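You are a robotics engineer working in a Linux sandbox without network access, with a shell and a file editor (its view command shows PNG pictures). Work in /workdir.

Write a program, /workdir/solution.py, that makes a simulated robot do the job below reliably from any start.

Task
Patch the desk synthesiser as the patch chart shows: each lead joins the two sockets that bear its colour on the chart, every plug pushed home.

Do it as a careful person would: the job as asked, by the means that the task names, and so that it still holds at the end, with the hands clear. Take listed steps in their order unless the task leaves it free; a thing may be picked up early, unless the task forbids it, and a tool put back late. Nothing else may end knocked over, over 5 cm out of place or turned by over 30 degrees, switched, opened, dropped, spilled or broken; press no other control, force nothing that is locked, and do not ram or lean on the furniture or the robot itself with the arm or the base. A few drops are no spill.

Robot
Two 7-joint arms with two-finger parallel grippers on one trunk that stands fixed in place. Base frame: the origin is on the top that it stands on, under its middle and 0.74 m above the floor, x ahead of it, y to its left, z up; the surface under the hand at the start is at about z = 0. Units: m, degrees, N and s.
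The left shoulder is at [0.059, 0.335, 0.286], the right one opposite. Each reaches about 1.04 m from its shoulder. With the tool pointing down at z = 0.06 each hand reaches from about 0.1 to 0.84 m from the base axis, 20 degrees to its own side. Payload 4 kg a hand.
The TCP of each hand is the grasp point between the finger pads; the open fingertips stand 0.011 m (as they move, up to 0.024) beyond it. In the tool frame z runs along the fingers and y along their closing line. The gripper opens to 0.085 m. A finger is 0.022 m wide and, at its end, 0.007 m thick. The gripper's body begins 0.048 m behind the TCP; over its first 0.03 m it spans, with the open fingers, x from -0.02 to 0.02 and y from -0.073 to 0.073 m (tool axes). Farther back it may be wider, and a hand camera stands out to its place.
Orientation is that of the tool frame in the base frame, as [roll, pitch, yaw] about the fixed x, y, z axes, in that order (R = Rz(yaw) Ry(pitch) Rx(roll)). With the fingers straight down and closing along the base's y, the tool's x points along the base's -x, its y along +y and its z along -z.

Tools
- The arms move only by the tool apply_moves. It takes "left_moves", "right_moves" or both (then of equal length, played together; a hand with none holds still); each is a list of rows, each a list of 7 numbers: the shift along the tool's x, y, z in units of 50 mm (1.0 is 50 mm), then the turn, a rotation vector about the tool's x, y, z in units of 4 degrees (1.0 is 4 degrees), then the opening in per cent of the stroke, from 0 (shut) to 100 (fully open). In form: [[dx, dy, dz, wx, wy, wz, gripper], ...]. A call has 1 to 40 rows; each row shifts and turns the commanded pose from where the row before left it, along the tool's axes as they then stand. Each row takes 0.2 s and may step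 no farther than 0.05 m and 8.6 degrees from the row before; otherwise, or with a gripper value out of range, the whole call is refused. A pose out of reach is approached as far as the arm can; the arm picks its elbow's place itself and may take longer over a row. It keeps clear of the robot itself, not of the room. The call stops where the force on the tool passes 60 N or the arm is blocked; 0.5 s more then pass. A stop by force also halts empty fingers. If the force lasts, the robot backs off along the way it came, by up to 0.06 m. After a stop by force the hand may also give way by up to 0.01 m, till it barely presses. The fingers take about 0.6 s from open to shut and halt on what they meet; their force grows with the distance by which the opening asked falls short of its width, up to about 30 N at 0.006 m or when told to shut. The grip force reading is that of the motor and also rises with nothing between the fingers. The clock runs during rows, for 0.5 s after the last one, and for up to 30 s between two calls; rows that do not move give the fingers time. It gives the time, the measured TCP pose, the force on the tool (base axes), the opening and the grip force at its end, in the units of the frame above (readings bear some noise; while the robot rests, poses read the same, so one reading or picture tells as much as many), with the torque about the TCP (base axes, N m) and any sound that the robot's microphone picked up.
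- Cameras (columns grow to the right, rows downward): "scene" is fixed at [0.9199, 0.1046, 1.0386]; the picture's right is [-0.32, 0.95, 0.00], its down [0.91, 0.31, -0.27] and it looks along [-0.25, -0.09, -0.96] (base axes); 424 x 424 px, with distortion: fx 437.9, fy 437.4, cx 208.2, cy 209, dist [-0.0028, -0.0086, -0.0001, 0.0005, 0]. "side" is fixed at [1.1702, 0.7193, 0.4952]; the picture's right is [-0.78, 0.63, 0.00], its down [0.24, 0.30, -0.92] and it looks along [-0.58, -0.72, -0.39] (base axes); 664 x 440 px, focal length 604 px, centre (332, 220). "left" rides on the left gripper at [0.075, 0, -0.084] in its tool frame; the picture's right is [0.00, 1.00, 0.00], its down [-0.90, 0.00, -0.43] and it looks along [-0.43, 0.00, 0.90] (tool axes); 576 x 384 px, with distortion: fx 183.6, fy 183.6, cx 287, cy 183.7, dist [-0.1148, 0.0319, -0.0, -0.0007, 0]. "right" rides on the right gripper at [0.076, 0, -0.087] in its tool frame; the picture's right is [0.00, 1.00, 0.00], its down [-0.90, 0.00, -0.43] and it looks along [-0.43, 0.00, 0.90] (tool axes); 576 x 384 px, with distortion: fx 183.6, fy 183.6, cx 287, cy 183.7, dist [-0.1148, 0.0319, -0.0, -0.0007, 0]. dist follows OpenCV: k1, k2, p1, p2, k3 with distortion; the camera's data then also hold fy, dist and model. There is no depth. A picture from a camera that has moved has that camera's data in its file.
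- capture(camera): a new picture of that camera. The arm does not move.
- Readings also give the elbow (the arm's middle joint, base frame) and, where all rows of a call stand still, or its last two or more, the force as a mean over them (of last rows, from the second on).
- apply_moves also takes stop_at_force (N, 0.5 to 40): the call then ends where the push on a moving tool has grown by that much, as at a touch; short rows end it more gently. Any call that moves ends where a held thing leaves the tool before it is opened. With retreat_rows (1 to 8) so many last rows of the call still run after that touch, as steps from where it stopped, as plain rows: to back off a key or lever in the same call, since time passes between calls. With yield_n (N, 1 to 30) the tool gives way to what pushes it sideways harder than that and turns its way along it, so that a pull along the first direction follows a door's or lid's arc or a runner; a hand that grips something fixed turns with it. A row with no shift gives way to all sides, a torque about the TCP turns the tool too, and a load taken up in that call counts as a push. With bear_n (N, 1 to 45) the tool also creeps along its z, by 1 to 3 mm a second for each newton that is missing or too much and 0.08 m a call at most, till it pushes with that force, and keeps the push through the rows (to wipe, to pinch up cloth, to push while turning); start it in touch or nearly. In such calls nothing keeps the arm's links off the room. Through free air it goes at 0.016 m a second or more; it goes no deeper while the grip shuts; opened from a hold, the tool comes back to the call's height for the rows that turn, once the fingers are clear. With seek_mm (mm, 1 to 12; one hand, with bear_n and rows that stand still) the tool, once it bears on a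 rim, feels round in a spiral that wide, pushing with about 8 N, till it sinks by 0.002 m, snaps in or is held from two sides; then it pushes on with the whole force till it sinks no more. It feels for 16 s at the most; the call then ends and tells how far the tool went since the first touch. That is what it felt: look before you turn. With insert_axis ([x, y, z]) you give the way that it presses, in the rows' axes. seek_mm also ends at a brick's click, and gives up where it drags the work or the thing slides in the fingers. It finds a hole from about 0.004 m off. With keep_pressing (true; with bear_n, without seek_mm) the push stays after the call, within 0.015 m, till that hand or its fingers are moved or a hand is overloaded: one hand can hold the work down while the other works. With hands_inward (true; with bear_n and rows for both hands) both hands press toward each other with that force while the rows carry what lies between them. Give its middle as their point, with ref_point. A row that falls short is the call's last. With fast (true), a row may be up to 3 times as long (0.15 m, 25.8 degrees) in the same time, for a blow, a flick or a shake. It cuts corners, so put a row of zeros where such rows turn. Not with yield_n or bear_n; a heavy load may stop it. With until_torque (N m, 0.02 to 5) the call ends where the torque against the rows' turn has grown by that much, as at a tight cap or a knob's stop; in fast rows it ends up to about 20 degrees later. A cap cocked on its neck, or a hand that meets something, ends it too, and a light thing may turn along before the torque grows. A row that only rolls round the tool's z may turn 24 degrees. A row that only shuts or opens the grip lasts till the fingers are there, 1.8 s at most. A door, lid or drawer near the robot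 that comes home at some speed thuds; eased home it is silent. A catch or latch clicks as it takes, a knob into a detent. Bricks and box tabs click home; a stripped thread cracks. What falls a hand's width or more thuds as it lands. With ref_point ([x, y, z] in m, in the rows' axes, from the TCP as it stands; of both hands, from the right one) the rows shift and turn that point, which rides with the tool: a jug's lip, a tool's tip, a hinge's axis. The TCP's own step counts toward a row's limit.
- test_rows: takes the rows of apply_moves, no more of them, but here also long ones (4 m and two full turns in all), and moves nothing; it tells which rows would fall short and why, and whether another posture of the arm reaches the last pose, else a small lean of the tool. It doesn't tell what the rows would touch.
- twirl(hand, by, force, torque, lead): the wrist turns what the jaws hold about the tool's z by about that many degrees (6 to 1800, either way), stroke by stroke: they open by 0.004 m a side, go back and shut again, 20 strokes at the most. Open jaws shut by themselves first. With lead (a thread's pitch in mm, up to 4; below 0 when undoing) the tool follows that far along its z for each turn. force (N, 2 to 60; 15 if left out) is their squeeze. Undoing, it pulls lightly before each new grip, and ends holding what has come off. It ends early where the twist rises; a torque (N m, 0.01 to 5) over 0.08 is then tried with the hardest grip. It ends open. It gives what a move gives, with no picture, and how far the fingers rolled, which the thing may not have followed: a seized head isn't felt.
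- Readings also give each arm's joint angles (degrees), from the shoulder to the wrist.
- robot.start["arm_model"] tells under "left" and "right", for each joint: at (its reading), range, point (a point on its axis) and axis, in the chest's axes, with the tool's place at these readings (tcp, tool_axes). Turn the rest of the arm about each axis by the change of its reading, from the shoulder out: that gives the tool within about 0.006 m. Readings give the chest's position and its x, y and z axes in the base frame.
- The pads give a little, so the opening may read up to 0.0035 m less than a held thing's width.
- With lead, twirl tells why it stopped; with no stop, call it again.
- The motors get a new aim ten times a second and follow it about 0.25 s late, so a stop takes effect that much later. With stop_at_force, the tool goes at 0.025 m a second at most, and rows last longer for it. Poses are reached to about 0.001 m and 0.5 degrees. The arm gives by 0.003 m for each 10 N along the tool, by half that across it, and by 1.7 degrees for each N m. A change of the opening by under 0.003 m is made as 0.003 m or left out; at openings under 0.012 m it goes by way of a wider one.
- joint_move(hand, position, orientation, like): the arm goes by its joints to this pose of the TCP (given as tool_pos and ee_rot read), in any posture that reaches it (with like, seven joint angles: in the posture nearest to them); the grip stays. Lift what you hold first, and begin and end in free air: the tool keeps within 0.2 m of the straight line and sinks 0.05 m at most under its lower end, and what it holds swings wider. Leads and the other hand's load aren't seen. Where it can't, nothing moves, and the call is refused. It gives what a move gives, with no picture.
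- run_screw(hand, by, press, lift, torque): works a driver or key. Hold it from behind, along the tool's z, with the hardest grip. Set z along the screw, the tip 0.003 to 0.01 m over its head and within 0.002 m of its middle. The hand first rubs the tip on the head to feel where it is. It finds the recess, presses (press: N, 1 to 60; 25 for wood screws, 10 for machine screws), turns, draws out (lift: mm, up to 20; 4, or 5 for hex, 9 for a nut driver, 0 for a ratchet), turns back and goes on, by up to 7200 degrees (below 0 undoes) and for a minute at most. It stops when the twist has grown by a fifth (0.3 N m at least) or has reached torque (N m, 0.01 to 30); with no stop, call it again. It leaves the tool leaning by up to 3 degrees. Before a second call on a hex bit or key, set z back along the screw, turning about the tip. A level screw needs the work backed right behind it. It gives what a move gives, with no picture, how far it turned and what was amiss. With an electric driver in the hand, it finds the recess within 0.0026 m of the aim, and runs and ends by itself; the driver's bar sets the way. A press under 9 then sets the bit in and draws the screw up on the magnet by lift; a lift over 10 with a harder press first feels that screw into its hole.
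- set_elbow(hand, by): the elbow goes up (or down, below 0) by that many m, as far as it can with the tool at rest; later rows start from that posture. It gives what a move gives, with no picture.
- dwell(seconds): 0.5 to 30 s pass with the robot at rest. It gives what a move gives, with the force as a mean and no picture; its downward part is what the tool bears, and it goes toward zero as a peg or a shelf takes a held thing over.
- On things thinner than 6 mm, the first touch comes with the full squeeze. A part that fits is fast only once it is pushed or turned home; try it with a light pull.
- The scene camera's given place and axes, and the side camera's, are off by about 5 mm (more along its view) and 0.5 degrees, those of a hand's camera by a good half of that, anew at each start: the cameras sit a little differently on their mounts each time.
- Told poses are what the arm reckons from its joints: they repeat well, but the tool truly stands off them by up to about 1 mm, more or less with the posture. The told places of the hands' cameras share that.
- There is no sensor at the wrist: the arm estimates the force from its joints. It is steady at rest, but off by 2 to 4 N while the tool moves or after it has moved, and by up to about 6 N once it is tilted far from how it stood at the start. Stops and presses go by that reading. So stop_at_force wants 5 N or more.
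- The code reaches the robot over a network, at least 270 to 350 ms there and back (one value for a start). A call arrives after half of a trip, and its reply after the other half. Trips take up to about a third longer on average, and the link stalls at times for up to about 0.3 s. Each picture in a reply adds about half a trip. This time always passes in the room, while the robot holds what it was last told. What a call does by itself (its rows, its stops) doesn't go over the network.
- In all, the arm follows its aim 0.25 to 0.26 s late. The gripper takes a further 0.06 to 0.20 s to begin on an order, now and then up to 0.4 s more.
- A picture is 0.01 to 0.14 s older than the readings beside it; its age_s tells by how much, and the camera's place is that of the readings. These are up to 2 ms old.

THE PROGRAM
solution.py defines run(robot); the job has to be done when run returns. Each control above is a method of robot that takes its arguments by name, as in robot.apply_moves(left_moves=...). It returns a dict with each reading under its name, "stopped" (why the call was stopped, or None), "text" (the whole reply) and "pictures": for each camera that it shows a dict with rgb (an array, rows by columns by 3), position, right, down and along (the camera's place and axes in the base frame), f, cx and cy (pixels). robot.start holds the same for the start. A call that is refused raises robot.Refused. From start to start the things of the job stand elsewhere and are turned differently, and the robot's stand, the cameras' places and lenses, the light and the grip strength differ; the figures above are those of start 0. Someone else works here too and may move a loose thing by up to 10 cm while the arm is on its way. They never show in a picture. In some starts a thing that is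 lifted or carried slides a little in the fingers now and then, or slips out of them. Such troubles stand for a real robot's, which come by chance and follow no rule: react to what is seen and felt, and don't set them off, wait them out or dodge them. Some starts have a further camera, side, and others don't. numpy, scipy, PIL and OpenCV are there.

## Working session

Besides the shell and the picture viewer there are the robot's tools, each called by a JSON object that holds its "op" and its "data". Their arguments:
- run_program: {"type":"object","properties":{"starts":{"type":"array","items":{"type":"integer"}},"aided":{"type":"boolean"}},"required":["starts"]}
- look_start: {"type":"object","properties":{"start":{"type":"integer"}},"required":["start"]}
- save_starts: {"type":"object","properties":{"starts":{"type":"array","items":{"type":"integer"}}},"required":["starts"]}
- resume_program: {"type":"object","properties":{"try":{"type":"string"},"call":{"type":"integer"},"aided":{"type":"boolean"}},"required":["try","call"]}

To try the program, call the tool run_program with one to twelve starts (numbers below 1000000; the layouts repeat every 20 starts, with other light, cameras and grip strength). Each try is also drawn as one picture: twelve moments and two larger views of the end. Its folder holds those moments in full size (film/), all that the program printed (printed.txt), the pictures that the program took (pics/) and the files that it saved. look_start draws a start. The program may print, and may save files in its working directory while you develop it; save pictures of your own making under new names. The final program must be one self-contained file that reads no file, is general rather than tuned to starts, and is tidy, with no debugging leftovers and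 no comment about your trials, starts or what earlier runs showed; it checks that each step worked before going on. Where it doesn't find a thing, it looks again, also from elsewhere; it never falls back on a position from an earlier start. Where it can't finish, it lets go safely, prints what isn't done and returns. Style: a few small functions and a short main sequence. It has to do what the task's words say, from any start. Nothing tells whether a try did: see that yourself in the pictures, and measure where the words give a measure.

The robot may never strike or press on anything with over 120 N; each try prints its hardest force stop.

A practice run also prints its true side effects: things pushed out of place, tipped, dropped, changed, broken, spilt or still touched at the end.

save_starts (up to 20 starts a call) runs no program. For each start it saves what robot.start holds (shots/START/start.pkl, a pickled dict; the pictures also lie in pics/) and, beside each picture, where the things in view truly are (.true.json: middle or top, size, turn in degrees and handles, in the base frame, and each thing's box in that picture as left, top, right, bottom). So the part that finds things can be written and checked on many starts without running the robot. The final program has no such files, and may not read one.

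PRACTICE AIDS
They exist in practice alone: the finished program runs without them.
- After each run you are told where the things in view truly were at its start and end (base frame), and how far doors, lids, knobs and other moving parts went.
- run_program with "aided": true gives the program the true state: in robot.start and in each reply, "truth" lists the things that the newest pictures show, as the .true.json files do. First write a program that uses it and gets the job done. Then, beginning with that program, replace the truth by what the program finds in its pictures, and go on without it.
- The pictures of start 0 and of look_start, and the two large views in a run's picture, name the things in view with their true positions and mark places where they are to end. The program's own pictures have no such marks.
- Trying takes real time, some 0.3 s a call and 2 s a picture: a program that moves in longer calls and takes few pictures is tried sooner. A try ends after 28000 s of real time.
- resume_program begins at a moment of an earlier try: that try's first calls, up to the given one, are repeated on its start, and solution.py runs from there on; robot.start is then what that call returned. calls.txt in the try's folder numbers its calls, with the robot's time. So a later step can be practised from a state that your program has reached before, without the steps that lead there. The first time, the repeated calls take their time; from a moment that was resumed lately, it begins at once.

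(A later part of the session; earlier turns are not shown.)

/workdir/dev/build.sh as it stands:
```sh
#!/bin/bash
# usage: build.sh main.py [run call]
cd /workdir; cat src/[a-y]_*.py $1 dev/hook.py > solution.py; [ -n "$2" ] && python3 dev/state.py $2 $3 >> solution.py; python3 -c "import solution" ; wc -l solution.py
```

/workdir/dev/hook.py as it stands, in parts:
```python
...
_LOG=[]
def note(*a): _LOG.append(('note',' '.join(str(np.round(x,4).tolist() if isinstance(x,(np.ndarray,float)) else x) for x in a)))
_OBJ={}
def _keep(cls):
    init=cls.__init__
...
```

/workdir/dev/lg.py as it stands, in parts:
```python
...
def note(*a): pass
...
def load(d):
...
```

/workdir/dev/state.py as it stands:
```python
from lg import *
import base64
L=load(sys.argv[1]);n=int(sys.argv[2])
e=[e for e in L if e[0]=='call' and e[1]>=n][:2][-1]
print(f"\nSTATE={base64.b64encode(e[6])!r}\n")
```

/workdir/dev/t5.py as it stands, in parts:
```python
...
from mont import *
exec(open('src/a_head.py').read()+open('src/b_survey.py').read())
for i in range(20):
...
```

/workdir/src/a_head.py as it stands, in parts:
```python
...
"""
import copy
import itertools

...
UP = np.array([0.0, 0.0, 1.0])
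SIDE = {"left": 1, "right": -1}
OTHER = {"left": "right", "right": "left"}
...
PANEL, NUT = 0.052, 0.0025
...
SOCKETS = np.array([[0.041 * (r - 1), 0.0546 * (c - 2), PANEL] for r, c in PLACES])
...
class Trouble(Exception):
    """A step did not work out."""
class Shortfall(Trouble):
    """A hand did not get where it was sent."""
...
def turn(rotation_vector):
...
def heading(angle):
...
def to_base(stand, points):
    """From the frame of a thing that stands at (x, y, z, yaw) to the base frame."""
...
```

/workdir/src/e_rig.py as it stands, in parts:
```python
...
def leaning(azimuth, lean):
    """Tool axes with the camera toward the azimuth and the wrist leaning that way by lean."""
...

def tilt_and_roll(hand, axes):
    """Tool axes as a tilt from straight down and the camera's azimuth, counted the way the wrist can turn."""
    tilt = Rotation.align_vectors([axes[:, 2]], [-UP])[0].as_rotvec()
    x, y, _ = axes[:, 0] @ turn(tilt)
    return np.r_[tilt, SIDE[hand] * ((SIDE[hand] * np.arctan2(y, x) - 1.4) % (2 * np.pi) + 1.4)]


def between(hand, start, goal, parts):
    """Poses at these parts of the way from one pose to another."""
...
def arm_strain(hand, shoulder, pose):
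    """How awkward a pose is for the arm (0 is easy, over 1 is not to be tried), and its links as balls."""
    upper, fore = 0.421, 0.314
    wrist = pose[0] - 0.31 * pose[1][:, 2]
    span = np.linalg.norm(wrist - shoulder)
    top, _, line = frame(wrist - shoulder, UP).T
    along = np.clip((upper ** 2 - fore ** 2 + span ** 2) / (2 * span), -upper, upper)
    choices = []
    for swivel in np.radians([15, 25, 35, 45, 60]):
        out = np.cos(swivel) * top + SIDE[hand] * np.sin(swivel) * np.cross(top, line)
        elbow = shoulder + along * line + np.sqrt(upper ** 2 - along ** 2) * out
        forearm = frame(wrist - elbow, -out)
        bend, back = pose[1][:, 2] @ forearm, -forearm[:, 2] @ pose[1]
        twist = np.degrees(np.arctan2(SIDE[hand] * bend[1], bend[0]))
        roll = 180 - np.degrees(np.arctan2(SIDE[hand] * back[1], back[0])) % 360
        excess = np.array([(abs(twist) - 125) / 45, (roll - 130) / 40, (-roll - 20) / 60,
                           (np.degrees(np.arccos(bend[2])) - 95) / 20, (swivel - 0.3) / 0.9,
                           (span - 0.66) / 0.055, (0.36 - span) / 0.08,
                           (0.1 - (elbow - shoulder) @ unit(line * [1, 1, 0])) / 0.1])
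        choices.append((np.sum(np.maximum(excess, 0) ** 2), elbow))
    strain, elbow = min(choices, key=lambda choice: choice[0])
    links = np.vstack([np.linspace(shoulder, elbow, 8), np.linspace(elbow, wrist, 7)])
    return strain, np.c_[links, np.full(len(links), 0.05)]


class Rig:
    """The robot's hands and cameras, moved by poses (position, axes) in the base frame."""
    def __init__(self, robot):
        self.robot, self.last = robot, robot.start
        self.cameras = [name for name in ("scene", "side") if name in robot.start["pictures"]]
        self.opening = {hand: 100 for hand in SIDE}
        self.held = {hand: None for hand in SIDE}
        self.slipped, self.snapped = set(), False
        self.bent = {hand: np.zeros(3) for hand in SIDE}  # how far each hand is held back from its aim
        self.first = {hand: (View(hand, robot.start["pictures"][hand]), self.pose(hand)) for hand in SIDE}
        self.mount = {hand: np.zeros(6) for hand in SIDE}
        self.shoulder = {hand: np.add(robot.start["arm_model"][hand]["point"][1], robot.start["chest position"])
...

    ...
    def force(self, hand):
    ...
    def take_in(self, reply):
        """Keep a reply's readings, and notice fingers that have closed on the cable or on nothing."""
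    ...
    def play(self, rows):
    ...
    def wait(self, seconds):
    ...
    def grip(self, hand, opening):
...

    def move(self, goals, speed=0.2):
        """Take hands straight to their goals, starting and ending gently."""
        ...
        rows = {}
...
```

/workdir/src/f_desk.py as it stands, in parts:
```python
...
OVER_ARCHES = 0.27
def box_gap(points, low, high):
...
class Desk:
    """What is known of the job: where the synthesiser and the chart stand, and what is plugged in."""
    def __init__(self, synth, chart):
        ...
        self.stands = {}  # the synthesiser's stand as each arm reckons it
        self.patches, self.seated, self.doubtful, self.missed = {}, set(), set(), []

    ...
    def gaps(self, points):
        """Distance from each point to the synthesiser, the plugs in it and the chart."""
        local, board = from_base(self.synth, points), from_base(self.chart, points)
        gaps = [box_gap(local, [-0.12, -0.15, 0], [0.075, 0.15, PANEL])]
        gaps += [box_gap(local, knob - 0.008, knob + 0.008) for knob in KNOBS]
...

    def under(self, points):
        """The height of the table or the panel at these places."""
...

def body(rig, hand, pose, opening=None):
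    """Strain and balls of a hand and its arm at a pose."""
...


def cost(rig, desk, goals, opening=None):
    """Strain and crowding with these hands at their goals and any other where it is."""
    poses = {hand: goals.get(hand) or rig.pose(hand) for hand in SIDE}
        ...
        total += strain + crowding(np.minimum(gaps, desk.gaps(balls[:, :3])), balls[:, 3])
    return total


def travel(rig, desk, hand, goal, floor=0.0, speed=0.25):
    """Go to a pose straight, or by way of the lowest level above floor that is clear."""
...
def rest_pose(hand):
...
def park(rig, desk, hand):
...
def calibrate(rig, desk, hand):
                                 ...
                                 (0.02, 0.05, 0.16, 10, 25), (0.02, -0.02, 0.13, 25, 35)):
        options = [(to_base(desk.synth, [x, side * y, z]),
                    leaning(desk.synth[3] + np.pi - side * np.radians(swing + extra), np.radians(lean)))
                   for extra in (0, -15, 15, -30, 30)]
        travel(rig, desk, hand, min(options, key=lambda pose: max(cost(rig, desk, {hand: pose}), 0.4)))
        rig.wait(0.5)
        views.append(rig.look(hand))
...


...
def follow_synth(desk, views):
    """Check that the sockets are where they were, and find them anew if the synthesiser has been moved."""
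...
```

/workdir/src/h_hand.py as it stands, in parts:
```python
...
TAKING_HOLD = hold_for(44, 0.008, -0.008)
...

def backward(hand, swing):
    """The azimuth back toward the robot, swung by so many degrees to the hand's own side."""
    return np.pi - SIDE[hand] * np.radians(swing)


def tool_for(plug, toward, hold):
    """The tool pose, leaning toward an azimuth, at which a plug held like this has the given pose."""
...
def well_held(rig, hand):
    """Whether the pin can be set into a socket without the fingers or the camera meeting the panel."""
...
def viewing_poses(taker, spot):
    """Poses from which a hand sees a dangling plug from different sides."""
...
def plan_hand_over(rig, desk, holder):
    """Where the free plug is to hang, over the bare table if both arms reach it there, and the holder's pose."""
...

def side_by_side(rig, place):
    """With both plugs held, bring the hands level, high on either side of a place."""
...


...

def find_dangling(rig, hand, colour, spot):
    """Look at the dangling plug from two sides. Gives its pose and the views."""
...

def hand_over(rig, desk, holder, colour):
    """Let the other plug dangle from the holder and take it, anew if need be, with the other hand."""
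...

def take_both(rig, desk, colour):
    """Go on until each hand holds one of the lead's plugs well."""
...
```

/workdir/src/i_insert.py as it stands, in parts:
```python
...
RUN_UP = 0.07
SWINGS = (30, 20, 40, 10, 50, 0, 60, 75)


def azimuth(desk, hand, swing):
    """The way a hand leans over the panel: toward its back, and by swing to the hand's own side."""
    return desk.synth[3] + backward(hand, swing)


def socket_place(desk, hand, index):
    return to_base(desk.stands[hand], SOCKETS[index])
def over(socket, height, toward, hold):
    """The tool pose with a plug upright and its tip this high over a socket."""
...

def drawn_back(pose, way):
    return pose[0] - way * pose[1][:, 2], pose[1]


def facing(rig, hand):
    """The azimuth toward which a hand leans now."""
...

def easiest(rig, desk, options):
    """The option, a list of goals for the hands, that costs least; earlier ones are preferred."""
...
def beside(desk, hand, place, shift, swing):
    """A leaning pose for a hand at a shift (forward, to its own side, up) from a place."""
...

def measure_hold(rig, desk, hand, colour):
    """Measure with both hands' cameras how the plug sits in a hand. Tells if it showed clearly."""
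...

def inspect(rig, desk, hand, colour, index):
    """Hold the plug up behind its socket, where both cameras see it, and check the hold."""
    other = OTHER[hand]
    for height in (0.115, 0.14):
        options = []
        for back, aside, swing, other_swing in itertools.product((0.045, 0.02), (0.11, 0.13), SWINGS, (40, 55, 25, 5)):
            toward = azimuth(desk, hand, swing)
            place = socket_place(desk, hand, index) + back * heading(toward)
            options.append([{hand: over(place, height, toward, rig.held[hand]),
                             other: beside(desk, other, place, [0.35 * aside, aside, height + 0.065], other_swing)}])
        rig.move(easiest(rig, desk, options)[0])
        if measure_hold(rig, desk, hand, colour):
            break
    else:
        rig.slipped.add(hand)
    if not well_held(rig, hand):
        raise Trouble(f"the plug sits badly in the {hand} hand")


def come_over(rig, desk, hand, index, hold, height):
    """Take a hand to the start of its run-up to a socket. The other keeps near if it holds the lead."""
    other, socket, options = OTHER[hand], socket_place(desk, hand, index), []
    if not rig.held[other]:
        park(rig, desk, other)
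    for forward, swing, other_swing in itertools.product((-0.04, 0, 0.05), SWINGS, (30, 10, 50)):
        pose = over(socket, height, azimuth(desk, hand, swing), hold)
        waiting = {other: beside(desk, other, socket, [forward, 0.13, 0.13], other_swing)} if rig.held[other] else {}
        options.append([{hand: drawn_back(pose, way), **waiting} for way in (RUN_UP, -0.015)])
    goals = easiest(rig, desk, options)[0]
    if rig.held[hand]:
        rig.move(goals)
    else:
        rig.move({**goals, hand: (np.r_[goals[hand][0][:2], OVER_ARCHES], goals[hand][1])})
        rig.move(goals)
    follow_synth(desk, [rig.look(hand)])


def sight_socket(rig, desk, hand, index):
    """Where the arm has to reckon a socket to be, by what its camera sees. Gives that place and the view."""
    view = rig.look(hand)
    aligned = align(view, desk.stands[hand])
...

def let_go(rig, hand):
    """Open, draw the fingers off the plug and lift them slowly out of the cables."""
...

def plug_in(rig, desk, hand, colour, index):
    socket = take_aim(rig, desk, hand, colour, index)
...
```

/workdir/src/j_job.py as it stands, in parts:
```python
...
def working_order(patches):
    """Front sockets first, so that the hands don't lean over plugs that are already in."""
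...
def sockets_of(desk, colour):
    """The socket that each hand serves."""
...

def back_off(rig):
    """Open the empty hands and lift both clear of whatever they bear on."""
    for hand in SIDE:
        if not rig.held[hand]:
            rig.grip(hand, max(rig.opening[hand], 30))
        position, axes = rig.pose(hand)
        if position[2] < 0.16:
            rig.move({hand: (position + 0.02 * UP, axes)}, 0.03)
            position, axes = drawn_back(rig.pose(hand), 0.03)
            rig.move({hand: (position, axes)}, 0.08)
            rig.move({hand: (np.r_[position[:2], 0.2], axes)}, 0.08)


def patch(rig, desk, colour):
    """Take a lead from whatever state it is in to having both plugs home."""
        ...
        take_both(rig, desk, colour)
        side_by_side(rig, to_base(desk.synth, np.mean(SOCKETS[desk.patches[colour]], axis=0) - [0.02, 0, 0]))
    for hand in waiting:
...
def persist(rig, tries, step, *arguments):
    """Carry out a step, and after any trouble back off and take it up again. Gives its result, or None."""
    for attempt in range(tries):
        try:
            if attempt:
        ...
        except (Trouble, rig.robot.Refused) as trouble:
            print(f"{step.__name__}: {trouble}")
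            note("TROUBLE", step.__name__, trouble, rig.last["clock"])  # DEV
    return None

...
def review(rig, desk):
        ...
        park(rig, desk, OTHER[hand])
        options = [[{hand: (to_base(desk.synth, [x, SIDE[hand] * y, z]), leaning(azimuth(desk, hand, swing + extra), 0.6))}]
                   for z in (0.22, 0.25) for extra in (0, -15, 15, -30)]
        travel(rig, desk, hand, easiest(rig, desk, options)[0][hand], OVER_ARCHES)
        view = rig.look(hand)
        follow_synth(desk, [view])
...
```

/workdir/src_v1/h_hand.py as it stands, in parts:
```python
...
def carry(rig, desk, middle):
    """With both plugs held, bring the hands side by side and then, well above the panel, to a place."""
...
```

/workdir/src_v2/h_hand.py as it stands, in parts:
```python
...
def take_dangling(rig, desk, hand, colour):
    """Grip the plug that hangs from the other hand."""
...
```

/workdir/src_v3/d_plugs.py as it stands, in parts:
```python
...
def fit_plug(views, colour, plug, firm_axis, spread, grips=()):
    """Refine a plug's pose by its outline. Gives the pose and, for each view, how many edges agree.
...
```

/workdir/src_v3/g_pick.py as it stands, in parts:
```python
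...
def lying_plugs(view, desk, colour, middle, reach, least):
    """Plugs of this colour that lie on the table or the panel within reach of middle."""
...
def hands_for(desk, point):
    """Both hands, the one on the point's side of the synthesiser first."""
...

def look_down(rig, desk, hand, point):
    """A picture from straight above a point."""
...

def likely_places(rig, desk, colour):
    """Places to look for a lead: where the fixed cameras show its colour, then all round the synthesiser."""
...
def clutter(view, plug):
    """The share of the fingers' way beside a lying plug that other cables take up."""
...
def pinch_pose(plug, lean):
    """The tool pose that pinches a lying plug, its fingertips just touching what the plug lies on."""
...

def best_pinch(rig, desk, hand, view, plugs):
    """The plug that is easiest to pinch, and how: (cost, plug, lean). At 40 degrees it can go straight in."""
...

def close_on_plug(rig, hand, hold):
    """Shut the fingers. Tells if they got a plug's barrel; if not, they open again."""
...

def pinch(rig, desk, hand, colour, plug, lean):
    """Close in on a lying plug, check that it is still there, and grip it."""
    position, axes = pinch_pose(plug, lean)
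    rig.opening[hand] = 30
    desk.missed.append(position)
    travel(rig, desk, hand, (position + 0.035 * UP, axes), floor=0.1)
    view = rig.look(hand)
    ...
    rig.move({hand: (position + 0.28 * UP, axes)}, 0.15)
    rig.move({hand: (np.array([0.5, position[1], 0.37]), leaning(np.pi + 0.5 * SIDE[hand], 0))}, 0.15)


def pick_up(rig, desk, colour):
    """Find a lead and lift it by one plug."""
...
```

```bash
cd /workdir; cp -r src src_v4; python3 - <<'E'
import re
def sub(f,a,b,n=1):
    s=open(f).read(); assert s.count(a)>=1,(f,a); assert n!=1 or s.count(a)==1,(f,a,s.count(a)); open(f,'w').write(s.replace(a,b))
f='src/e_rig.py'
sub(f,'''    choices = []
''','''    wound, choices = 350 - np.degrees(SIDE[hand] * tilt_and_roll(hand, pose[1])[3]), []
''')
sub(f,'''        roll = 180 - np.degrees(np.arctan2(SIDE[hand] * back[1], back[0])) % 360
''','''        roll = wound - twist + 180 - (np.degrees(np.arctan2(SIDE[hand] * back[1], back[0])) + wound - twist) % 360
''')
sub(f,'''        self.first = {''','''        self.goals, self.unlucky = {}, []  # the last goal of each hand, and those that led to trouble
        self.first = {''')
s=open(f).read()
i=s.index('    def move(self, goals')
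s=s[:i]+'''    def lift(self, hand, height):
        """Lift a hand slowly to a height. Gives the pull that stopped it on the way, if one did."""
        (position, axes), before = self.pose(hand), self.force(hand)
        poses = [(np.r_[position[:2], z], axes) for z in np.linspace(position[2], height, 21)]
        reply = self.robot.apply_moves(**{hand + "_moves": self.rows(hand, poses)}, stop_at_force=5)
        held_back = "as much as was asked" in str(reply["stopped"])
        self.take_in({**reply, "stopped": None} if held_back else reply)
        return self.force(hand) - before if held_back else None

    def rows(self, hand, poses):
        return [[*((b[0] - a[0]) @ a[1] / 0.05).tolist(),
                 *(Rotation.from_matrix(a[1].T @ b[1]).as_rotvec(degrees=True) / 4).tolist(),
                 self.opening[hand]] for a, b in zip(poses, poses[1:])]

    def reaches(self, route):
        """Whether the arms can go, from the posture that they have, through these goals one after the other."""
        paths = {hand: [self.pose(hand)] for hand in route[0]}
        for goals, hand in itertools.product(route, paths):
            paths[hand] += between(hand, paths[hand][-1], goals[hand], np.arange(1, 13) / 12)
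        reply = self.robot.test_rows(**{hand + "_moves": self.rows(hand, paths[hand]) for hand in paths})
        return "fall short" not in reply["text"]

    def move(self, goals, speed=0.2):
        """Take hands straight to their goals, starting and ending gently."""
        count, starts = 2, {hand: (self.pose(hand)[0] + self.bent[hand], self.pose(hand)[1]) for hand in goals}
        self.goals.update(goals)
        for hand, (position, axes) in goals.items():
            change = tilt_and_roll(hand, axes) - tilt_and_roll(hand, starts[hand][1])
            angle = np.degrees(np.linalg.norm(change[:3]) + abs(change[3]))
            count = max(count, np.linalg.norm(position - starts[hand][0]) / min(speed, 0.245) / 0.2, angle / 8.4)
            self.bent[hand] = np.zeros(3)
        parts = (1 - np.cos(np.linspace(0, np.pi, int(np.ceil(count * np.pi / 2)) + 1))) / 2
        rows = {hand: self.rows(hand, between(hand, starts[hand], goals[hand], parts)) for hand in goals}
        for first in range(0, len(parts) - 1, 40):
            self.play({hand: rows[hand][first:first + 40] for hand in rows})
        if any(np.linalg.norm(self.pose(hand)[0] - goals[hand][0]) > 0.012 for hand in goals):
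            raise Shortfall("a hand did not get where it was sent")


'''
open(f,'w').write(s)

f='src/f_desk.py'
sub(f,"self.patches, self.seated, self.doubtful, self.missed = {}, set(), set(), []","self.patches, self.seated, self.doubtful = {}, set(), set()")
sub(f,'''"""Distance from each point to the synthesiser, the plugs in it and the chart."""''','''"""Distance from each point to the table, the synthesiser, the plugs in it and the chart."""''')
sub(f,"gaps = [box_gap(local, [-0.12, -0.15, 0], [0.075, 0.15, PANEL])]","gaps = [points[:, 2] + 0.006, box_gap(local, [-0.12, -0.15, 0], [0.075, 0.15, PANEL])]")
sub(f,'''    """Strain and crowding with these hands at their goals and any other where it is."""''','''    """Strain, crowding and past trouble with these hands at their goals and any other where it is."""''')
sub(f,'''    return total


def travel''','''    return total + 0.6 * sum(hand in goals and np.linalg.norm(goals[hand][0] - position) < 0.04
                             and np.allclose(goals[hand][1], axes, atol=0.15) for hand, (position, axes) in rig.unlucky)


def easiest(rig, desk, routes, opening=None):
    """The index of the best route, a list of goals for the hands, that is clear and in reach. Earlier ones are preferred."""
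    costs = [max([0.2] + [cost(rig, desk, goals, opening) for goals in route]) + 0.4 * k / len(routes)
             for k, route in enumerate(routes)]
    for k in np.argsort(costs)[:25]:
        note("formation", round(costs[k], 2), int(k), len(routes))  # DEV
        if costs[k] < 4 and rig.reaches(routes[k]):
            return k
    raise Shortfall("no way for the hands is clear")


def take_up(rig, desk, routes, speed=0.2):
    """Go to the first goals of the easiest route."""
    rig.move(routes[easiest(rig, desk, routes)][0], speed)


def visit(rig, desk, hand, poses, floor=0.0):
    """Go to the easiest of these poses."""
    travel(rig, desk, hand, poses[easiest(rig, desk, [[{hand: pose}] for pose in poses])], floor)


def travel''')
sub(f,'''        options = [(to_base(desk.synth, [x, side * y, z]),
                    leaning(desk.synth[3] + np.pi - side * np.radians(swing + extra), np.radians(lean)))
                   for extra in (0, -15, 15, -30, 30)]
        travel(rig, desk, hand, min(options, key=lambda pose: max(cost(rig, desk, {hand: pose}), 0.4)))
''','''        visit(rig, desk, hand, [(to_base(desk.synth, [x, side * y, z]),
                                 leaning(azimuth(desk, hand, swing + extra), np.radians(lean)))
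                                for extra in (0, -15, 15, -30, 30)])
''')
sub(f,'''def body(rig''','''def azimuth(desk, hand, swing):
    """The way a hand leans over the panel: toward its back, and by swing to the hand's own side."""
    return desk.synth[3] + backward(hand, swing)


def body(rig''')
sub('src/e_rig.py','''def tilt_and_roll(''','''def backward(hand, swing):
    """The azimuth back toward the robot, swung by so many degrees to the hand's own side."""
    return np.pi - SIDE[hand] * np.radians(swing)


def tilt_and_roll(''')

f='src/g_pick.py'
s=open(f).read()
a=s.index('def look_down');b=s.index('def likely_places')
s=s[:a]+'''def look_down(rig, desk, point):
    """A picture from straight above a point, or None if neither hand gets there."""
    for hand in hands_for(desk, point):
        park(rig, desk, OTHER[hand])
        poses = []
        for swing, lean, height in itertools.product((-90, -60, -120, -30, 0), (0, 0.25), (0.2, 0.27)):
            axes = leaning(azimuth(desk, hand, swing), lean)
            poses.append((point + height * UP - axes @ [0.075, 0, -0.085], axes))
        with contextlib.suppress(Shortfall):
            visit(rig, desk, hand, poses, floor=0.15)
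            return rig.look(hand)
    return None


'''+s[b:]
a=s.index('def best_pinch');b=s.index('def close_on_plug')
s=s[:a]+'''def best_pinch(rig, desk, view, plugs):
    """The easiest way to pinch one of the plugs: (hand, plug, lean). At 40 degrees it can go straight in."""
    options, leans = [], ((40, 0), (65, 1), (90, 1), (-90, 1.2), (-65, 1.4))
    for hand, plug, (lean, dislike) in itertools.product(SIDE, plugs, leans):
        effort = cost(rig, desk, {hand: pinch_pose(plug, lean), OTHER[hand]: rest_pose(OTHER[hand])}, 30)
        options.append((effort + dislike + 20 * clutter(view, plug) + 1.2 * (hand != view.camera), hand, plug, lean))
    note("best", min(o[0] for o in options), len(plugs))  # DEV
    return min(options, key=lambda option: option[0])[1:]


'''+s[b:]
a=s.index('def pick_up')
s=s[:a]+'''def carry(rig, desk, hand, goal):
    """Carry a dangling lead, high enough to clear the synthesiser if that is on the way."""
    crossing = desk.under(np.linspace(rig.pose(hand)[0], goal[0], 20)).any()
    travel(rig, desk, hand, goal, floor=0.46 if crossing else 0.3, speed=0.15)


def pick_up(rig, desk, colour):
    """Find a lead and lift it by one plug."""
    for hand in SIDE:
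        park(rig, desk, hand)
    for place in likely_places(rig, desk, colour):
        view = look_down(rig, desk, place)
        plugs = view and lying_plugs(view, desk, colour, place, 0.16, 0.65)[:2]
        if plugs:
            return pinch(rig, desk, colour, *best_pinch(rig, desk, view, plugs))
    raise Trouble("the lead can't be found")


'''
open(f,'w').write(s)
sub(f,'def pinch(rig, desk, hand, colour, plug, lean):','def pinch(rig, desk, colour, hand, plug, lean):')
sub(f,'''    rig.opening[hand] = 30
    desk.missed.append(position)
''','''    rig.opening[hand] = 30
    park(rig, desk, OTHER[hand])
''')
sub(f,'''    rig.move({hand: (np.array([0.5, position[1], 0.37]), leaning(np.pi + 0.5 * SIDE[hand], 0))}, 0.15)''','''    carry(rig, desk, hand, (np.array([0.5, position[1], 0.37]), leaning(backward(hand, -30), 0)))''')
sub('src/a_head.py','import copy\n','import contextlib\nimport copy\n')

f='src/h_hand.py'
sub(f,'''def backward(hand, swing):
    """The azimuth back toward the robot, swung by so many degrees to the hand's own side."""
    return np.pi - SIDE[hand] * np.radians(swing)


''','')
s=open(f).read()
a=s.index('def side_by_side');b=s.index('def find_dangling')
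s=s[:a]+'''def side_by_side(rig, desk, place):
    """With both plugs held, bring the hands level, high on either side of a place."""
    take_up(rig, desk, [[{hand: (place * [1, 1, 0] + [forward, 0.065 * SIDE[hand], OVER_ARCHES],
                                 leaning(backward(hand, 30) + np.radians(skew), lean)) for hand in SIDE}]
                        for forward, lean, skew in itertools.product((0, 0.05), (0.65, 0.45), (0, 20, -20, 40, -40))], 0.15)


def let_dangle(rig, desk, holder):
    """Let the other plug hang free from the holder. Gives the spot where it hangs."""
    taker, (spot, above) = OTHER[holder], plan_hand_over(rig, desk, holder)
    if rig.held[taker]:
        side_by_side(rig, desk, np.mean([rig.pose(hand)[0] for hand in SIDE], axis=0))
        side_by_side(rig, desk, spot)
        low = leaning(backward(taker, 50), 0.7)
        rig.move({holder: above, taker: (spot + 0.03 * UP, low)}, 0.15)
        rig.grip(taker, 50)
        rig.move({taker: (spot - 0.09 * low[:, 2], low)})
        rig.wait(3)
    else:
        park(rig, desk, taker)
        carry(rig, desk, holder, above)
        travel(rig, desk, taker, viewing_poses(taker, spot)[0], floor=OVER_ARCHES)
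    return spot


'''+s[b:]
a=s.index('def hand_over');b=s.index('def take_both')
s=s[:a]+'''def take_dangling(rig, desk, hand, colour, plug, views):
    """Close in on a dangling plug from the side that suits the arm, look once more and grip it."""
    def taking(toward, back):
        position, axes = tool_for(plug, toward, TAKING_HOLD)
        return {hand: (position + back * heading(toward), axes)}
    sides = [backward(hand, swing) for swing in (50, 35, 65, 20, 80, 0)]
    for back in (0.03, 0):
        plug, agree = fit_plug(views, colour, plug, heading(sides[0]), [0.003, 0.003, 0.003, 0.15, 0.15])
        note("take", hand, plug[0], plug[1], agree)  # DEV
        sides = [sides[easiest(rig, desk, [[taking(toward, back), taking(toward, 0)] for toward in sides])]]
        rig.move(taking(sides[0], back), 0.05 + 3 * back)
        if back:
            views.append(rig.look(hand))
    if not close_on_plug(rig, hand, TAKING_HOLD):
        rig.move({hand: drawn_back(rig.pose(hand), 0.06)})
        raise Trouble("the dangling plug was missed")


def hand_over(rig, desk, holder, colour):
    """Let the other plug dangle from the holder and take it, anew if need be, with the other hand."""
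    taker = OTHER[holder]
    if not rig.held[taker]:
        rig.opening[taker] = 50
    spot = let_dangle(rig, desk, holder)
    take_dangling(rig, desk, taker, colour, *find_dangling(rig, taker, colour, spot))
    side_by_side(rig, desk, spot)


'''+s[b:]
open(f,'w').write(s)

f='src/i_insert.py'
s=open(f).read()
a=s.index('def azimuth');b=s.index('def socket_place')
s=s[:a]+s[b:]
a=s.index('def easiest');b=s.index('def measure_hold')
s=s[:a]+'''def beside(desk, hand, place, shift, swing, lean):
    """A leaning pose for a hand at a shift (forward, to its own side, up) from a place."""
    shift = turn(UP * desk.synth[3]) @ np.multiply(shift, [1, SIDE[hand], 1])
    return place + shift, leaning(azimuth(desk, hand, swing), lean)


'''+s[b:]
a=s.index('def inspect');b=s.index('def sight_socket')
s=s[:a]+'''def inspect(rig, desk, hand, colour, index):
    """Hold the plug up behind its socket, where both cameras see it, and check the hold."""
    other = OTHER[hand]
    for height in (0.115, 0.14):
        routes = []
        for lean, back, swing, aside, other_swing in itertools.product(
                (0.65, 0.4), (0.045, 0.02), SWINGS, (0.11, 0.13), (40, 55, 25, 5)):
            toward = azimuth(desk, hand, swing)
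            place = socket_place(desk, hand, index) + back * heading(toward)
            routes.append([{hand: over(place, height, toward, rig.held[hand]),
                            other: beside(desk, other, place, [0.35 * aside, aside, height + 0.065], other_swing, lean)}])
        take_up(rig, desk, routes)
        if measure_hold(rig, desk, hand, colour):
            break
    else:
        rig.slipped.add(hand)
    if not well_held(rig, hand):
        raise Trouble(f"the plug sits badly in the {hand} hand")


def come_over(rig, desk, hand, index, hold, height):
    """Take a hand to the start of its run-up to a socket. The other keeps near if it holds the lead."""
    other, socket, routes = OTHER[hand], socket_place(desk, hand, index), []
    if not rig.held[other]:
        park(rig, desk, other)
    for swing in SWINGS:
        pose = over(socket, height, azimuth(desk, hand, swing), hold)
        start, waiting = drawn_back(pose, RUN_UP), [{}]
        if rig.held[other]:
            poses = [beside(desk, other, socket, [forward, aside, 0.13], other_swing, lean)
                     for lean, aside, forward, other_swing
                     in itertools.product((0.65, 0.35), (0.13, 0.11, 0.15), (-0.04, 0, 0.04), (30, 10, 50, -10))]
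            waiting = [{other: near} for near in poses if np.linalg.norm(near[0] - start[0]) < SLACK]
        routes += [[{hand: goal, **rest} for goal in (start, drawn_back(pose, -0.015))] for rest in waiting]
    goals = routes[easiest(rig, desk, routes)][0]
    if not rig.held[hand]:
        rig.move({**goals, hand: (np.r_[goals[hand][0][:2], OVER_ARCHES], goals[hand][1])})
    rig.move(goals)
    follow_synth(desk, [rig.look(hand)])


'''+s[b:]
a=s.index('def let_go');b=s.index('def plug_in')
s=s[:a]+'''def lift_clear(rig, hand, height):
    """Lift a hand out of the cables. If one hangs on a finger, stand upright over its pull to shed it."""
    for _ in range(4):
        pull = rig.lift(hand, height) if rig.pose(hand)[0][2] < height - 0.005 else None
        if pull is None:
            return
        note("TROUBLE snag", hand, pull, rig.pose(hand)[0])  # DEV
        shift = 0.07 * pull * [1, 1, 0] / max(np.linalg.norm(pull), 3) - 0.01 * UP
        rig.move({hand: (rig.pose(hand)[0] + shift, leaning(facing(rig, hand), 0))}, 0.08)
    raise Trouble("a cable holds the hand back")


def let_go(rig, hand):
    """Open, draw the fingers off the plug and lift them clear."""
    rig.grip(hand, max(rig.opening[hand], 30))
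    rig.move({hand: drawn_back(rig.pose(hand), 0.035)}, 0.08)
    lift_clear(rig, hand, 0.25)


'''+s[b:]
open(f,'w').write(s)
sub(f,"SWINGS = (30, 20, 40, 10, 50, 0, 60, 75)","SWINGS = (30, 20, 40, 10, 50, 0, -15, -30, 60, -45)\n# Two hands that hold one lead keep within this of each other, or they would kink it.\nSLACK = 0.17")
sub(f,'''def drawn_back(pose, way):
    return pose[0] - way * pose[1][:, 2], pose[1]


''','')
sub('src/e_rig.py','''def tilt_and_roll(''','''def drawn_back(pose, way):
    return pose[0] - way * pose[1][:, 2], pose[1]


def tilt_and_roll(''')

f='src/j_job.py'
s=open(f).read()
a=s.index('def back_off');b=s.index('def patch(')
s=s[:a]+'''def back_off(rig):
    """Open the empty hands and lift both clear of whatever they bear on."""
    for hand in SIDE:
        if not rig.held[hand]:
            rig.grip(hand, max(rig.opening[hand], 30))
        position, axes = rig.pose(hand)
        if not rig.held[hand] and position[2] < 0.2:
            let_go(rig, hand)
        elif position[2] < 0.16:
            rig.move({hand: (position + 0.02 * UP, axes)}, 0.03)
            lift_clear(rig, hand, 0.19)


'''+s[b:]
open(f,'w').write(s)
sub(f,"side_by_side(rig, to_base","side_by_side(rig, desk, to_base")
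sub(f,'''    for attempt in range(tries):
        try:''','''    rig.unlucky = []
    for attempt in range(tries):
        try:''')
sub(f,'''            print(f"{step.__name__}: {trouble}")
''','''            print(f"{step.__name__}: {trouble}")
            rig.unlucky += rig.goals.items()
''')
sub(f,'''        options = [[{hand: (to_base(desk.synth, [x, SIDE[hand] * y, z]), leaning(azimuth(desk, hand, swing + extra), 0.6))}]
                   for z in (0.22, 0.25) for extra in (0, -15, 15, -30)]
        travel(rig, desk, hand, easiest(rig, desk, options)[0][hand], OVER_ARCHES)
''','''        visit(rig, desk, hand, [(to_base(desk.synth, [x, SIDE[hand] * y, z]), leaning(azimuth(desk, hand, swing + extra), lean))
                                for lean in (0.6, 0.4) for z in (0.22, 0.25) for extra in (0, -15, 15, -30, -50)], OVER_ARCHES)
''')
E
cat > dev/y4.py <<'E'
from lg import *
import time,json
st=pickle.load(open('dev/stands.pkl','rb'))
class R: pass
P={'purple':[9,13],'red':[10,11],'orange':[8,12],'green':[4,7],'blue':[3,6],'yellow':[2,5]}
class Fake(Rig):
    def pose(s,h): return s.P[h] if hasattr(s,'P') else Rig.pose(s,h)
    def move(s,g,speed=0): s.P.update(g)
    def look(s,c): return None
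    def reaches(s,r): return True
G=inspect.__globals__
G['measure_hold']=lambda *a: True; G['follow_synth']=lambda *a: None; G['settle_arm']=lambda *a: None
def sw(rig,desk,h): return round(SIDE[h]*np.degrees((desk.synth[3]-facing(rig,h))%(2*np.pi)-np.pi))
for s in eval(sys.argv[1]):
    r=R();r.start=pickle.load(open(f'shots/{s}/start.pkl','rb'));rig=Fake(r);rig.P={h:rest_pose(h) for h in SIDE};desk=Desk(*st[s]);desk.patches=P;desk.stands={h:desk.synth for h in SIDE};out=[]
    G['note']=lambda *a: out.append(f"{a[1]:.1f}")
    t=time.time()
    for col in working_order(P):
        so=sockets_of(desk,col);rig.held={h:TAKING_HOLD for h in SIDE};rig.opening={h:0 for h in SIDE};out.append('|'+col[0])
        try:
            side_by_side(rig, desk, to_base(desk.synth, np.mean(SOCKETS[desk.patches[col]], axis=0) - [0.02, 0, 0]))
            for h in so: inspect(rig,desk,h,col,so[h]);out[-1]+=f"/{sw(rig,desk,h)}"
            for h in list(so)[::-1]:
                come_over(rig,desk,h,so[h],rig.held[h],0.015);out[-1]+=f"/{sw(rig,desk,h)}";rig.held[h]=None;rig.P[h]=(rig.P[h][0]+0.1*UP,rig.P[h][1]);desk.seated.add(so[h])
        except Trouble: out.append('FAIL')
    print(s,' '.join(out),round(time.time()-t))
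E
(python3 dev/y4.py "[19,6,15,9]" & python3 dev/y4.py "[18,7,0,16]"; wait)
```

```text
19 |p 0.3 0.2/30 0.3/-15 0.4/-15 0.2/30 |r 0.2 0.3/0 0.2/30 0.2/30 0.4/-15 |o 0.2 0.2/30 0.3/0 0.4/-15 0.2/20 |g 0.4 0.2/20 0.3/-15 0.7/-30 0.3/10 |b 0.3 0.3/0 0.3/0 1.2/-30 0.4/0 |y 0.4 0.3/-15 0.2/10 1.9/-30 0.4/-15 17
6 |p 0.4 0.2/30 0.4/-15 0.5/-30 0.2/30 |r 0.2 0.2/30 0.2/30 0.2/20 0.3/10 |o 0.2 0.2/30 0.3/-15 0.4/-15 0.2/20 |g 0.5 0.2/30 0.4/-30 0.5/-30 0.2/30 |b 0.3 0.2/30 0.3/-15 0.4/-15 0.2/20 |y 0.3 0.2/10 0.3/-15 0.4/-15 0.4/10 17
15 |p 0.2 0.7/40 0.2/10 0.4/10 0.2/30 |r 0.9 0.2/10 0.2/20 0.2/30 0.4/10 |o 0.3 0.4/30 0.2/10 0.4/20 0.2/20 |g 0.3 0.3/30 0.2/10 0.6/10 0.2/30 |b 0.5 0.2/20 0.3/10 0.5/20 0.2/20 |y 0.7 0.2/20 0.3/20 0.5/-30 0.3/10 17
9 |p 0.2 0.2/30 0.3/-15 0.4/-15 0.2/30 |r 0.2 0.2/10 0.2/30 0.2/30 0.4/0 |o 0.2 0.2/30 0.3/0 0.4/-15 0.2/20 |g 0.4 0.2/30 0.3/-15 0.5/-30 0.2/20 |b 0.3 0.2/10 0.3/-15 0.4/-15 0.3/10 |y 0.3 0.3/0 0.3/0 0.4/-15 0.4/-15 17
18 |p 0.2 0.2/30 0.3/-15 0.4/-15 0.2/30 |r 0.2 0.2/10 0.2/30 0.2/30 0.4/0 |o 0.2 0.2/30 0.3/0 0.4/-15 0.2/20 |g 0.4 0.2/30 0.3/-15 0.5/-15 0.2/20 |b 0.3 0.2/10 0.3/-15 0.4/-15 0.3/10 |y 0.3 0.3/0 0.2/10 0.3/0 0.4/-15 17
7 |p 0.2 0.2/30 0.3/-15 0.4/-15 0.2/30 |r 0.2 0.2/10 0.2/30 0.2/30 0.4/0 |o 0.2 0.2/30 0.2/10 0.3/0 0.2/20 |g 0.3 0.2/30 0.3/-15 0.4/-15 0.2/20 |b 0.2 0.2/10 0.3/0 0.4/0 0.4/0 |y 0.3 0.3/0 0.2/10 0.3/10 0.4/-15 17
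0 |p 0.5 0.2/30 0.2/30 0.4/-15 0.2/30 |r 0.2 0.2/30 0.2/30 0.2/30 0.2/30 |o 0.2 0.2/30 0.2/30 0.3/10 0.2/20 |g 0.2 0.2/30 0.3/-15 0.4/-15 0.2/30 |b 0.2 0.2/30 0.3/0 0.4/-15 0.2/30 |y 0.2 0.2/30 0.2/20 0.3/10 0.2/20 17
16 |p 0.5 0.2/30 0.4/-15 0.5/-30 0.2/30 |r 0.2 0.2/30 0.2/30 0.2/20 0.2/30 |o 0.4 0.2/30 0.3/-15 0.4/-15 0.2/20 |g 0.4 0.2/30 0.4/-30 0.5/-30 0.2/30 |b 0.2 0.2/30 0.4/-15 0.5/-30 0.2/30 |y 0.2 0.2/30 0.3/-15 0.4/-15 0.2/30 17
```

```bash
cd /workdir; python3 - <<'E'
s=open('dev/hook.py').read()
s=s.replace("def note(*a): _LOG.append(","def note(*a):\n    if a[0]=='TROUBLE' and sum(e[0]=='note' and e[1].startswith('TROUBLE ') for e in _LOG)>16: raise KeyboardInterrupt\n    _LOG.append(")
open('dev/hook.py','w').write(s)
E
dev/build.sh dev/m2.py; python3 -m pyflakes solution.py 2>/dev/null | head
```

```text
1505 solution.py
```

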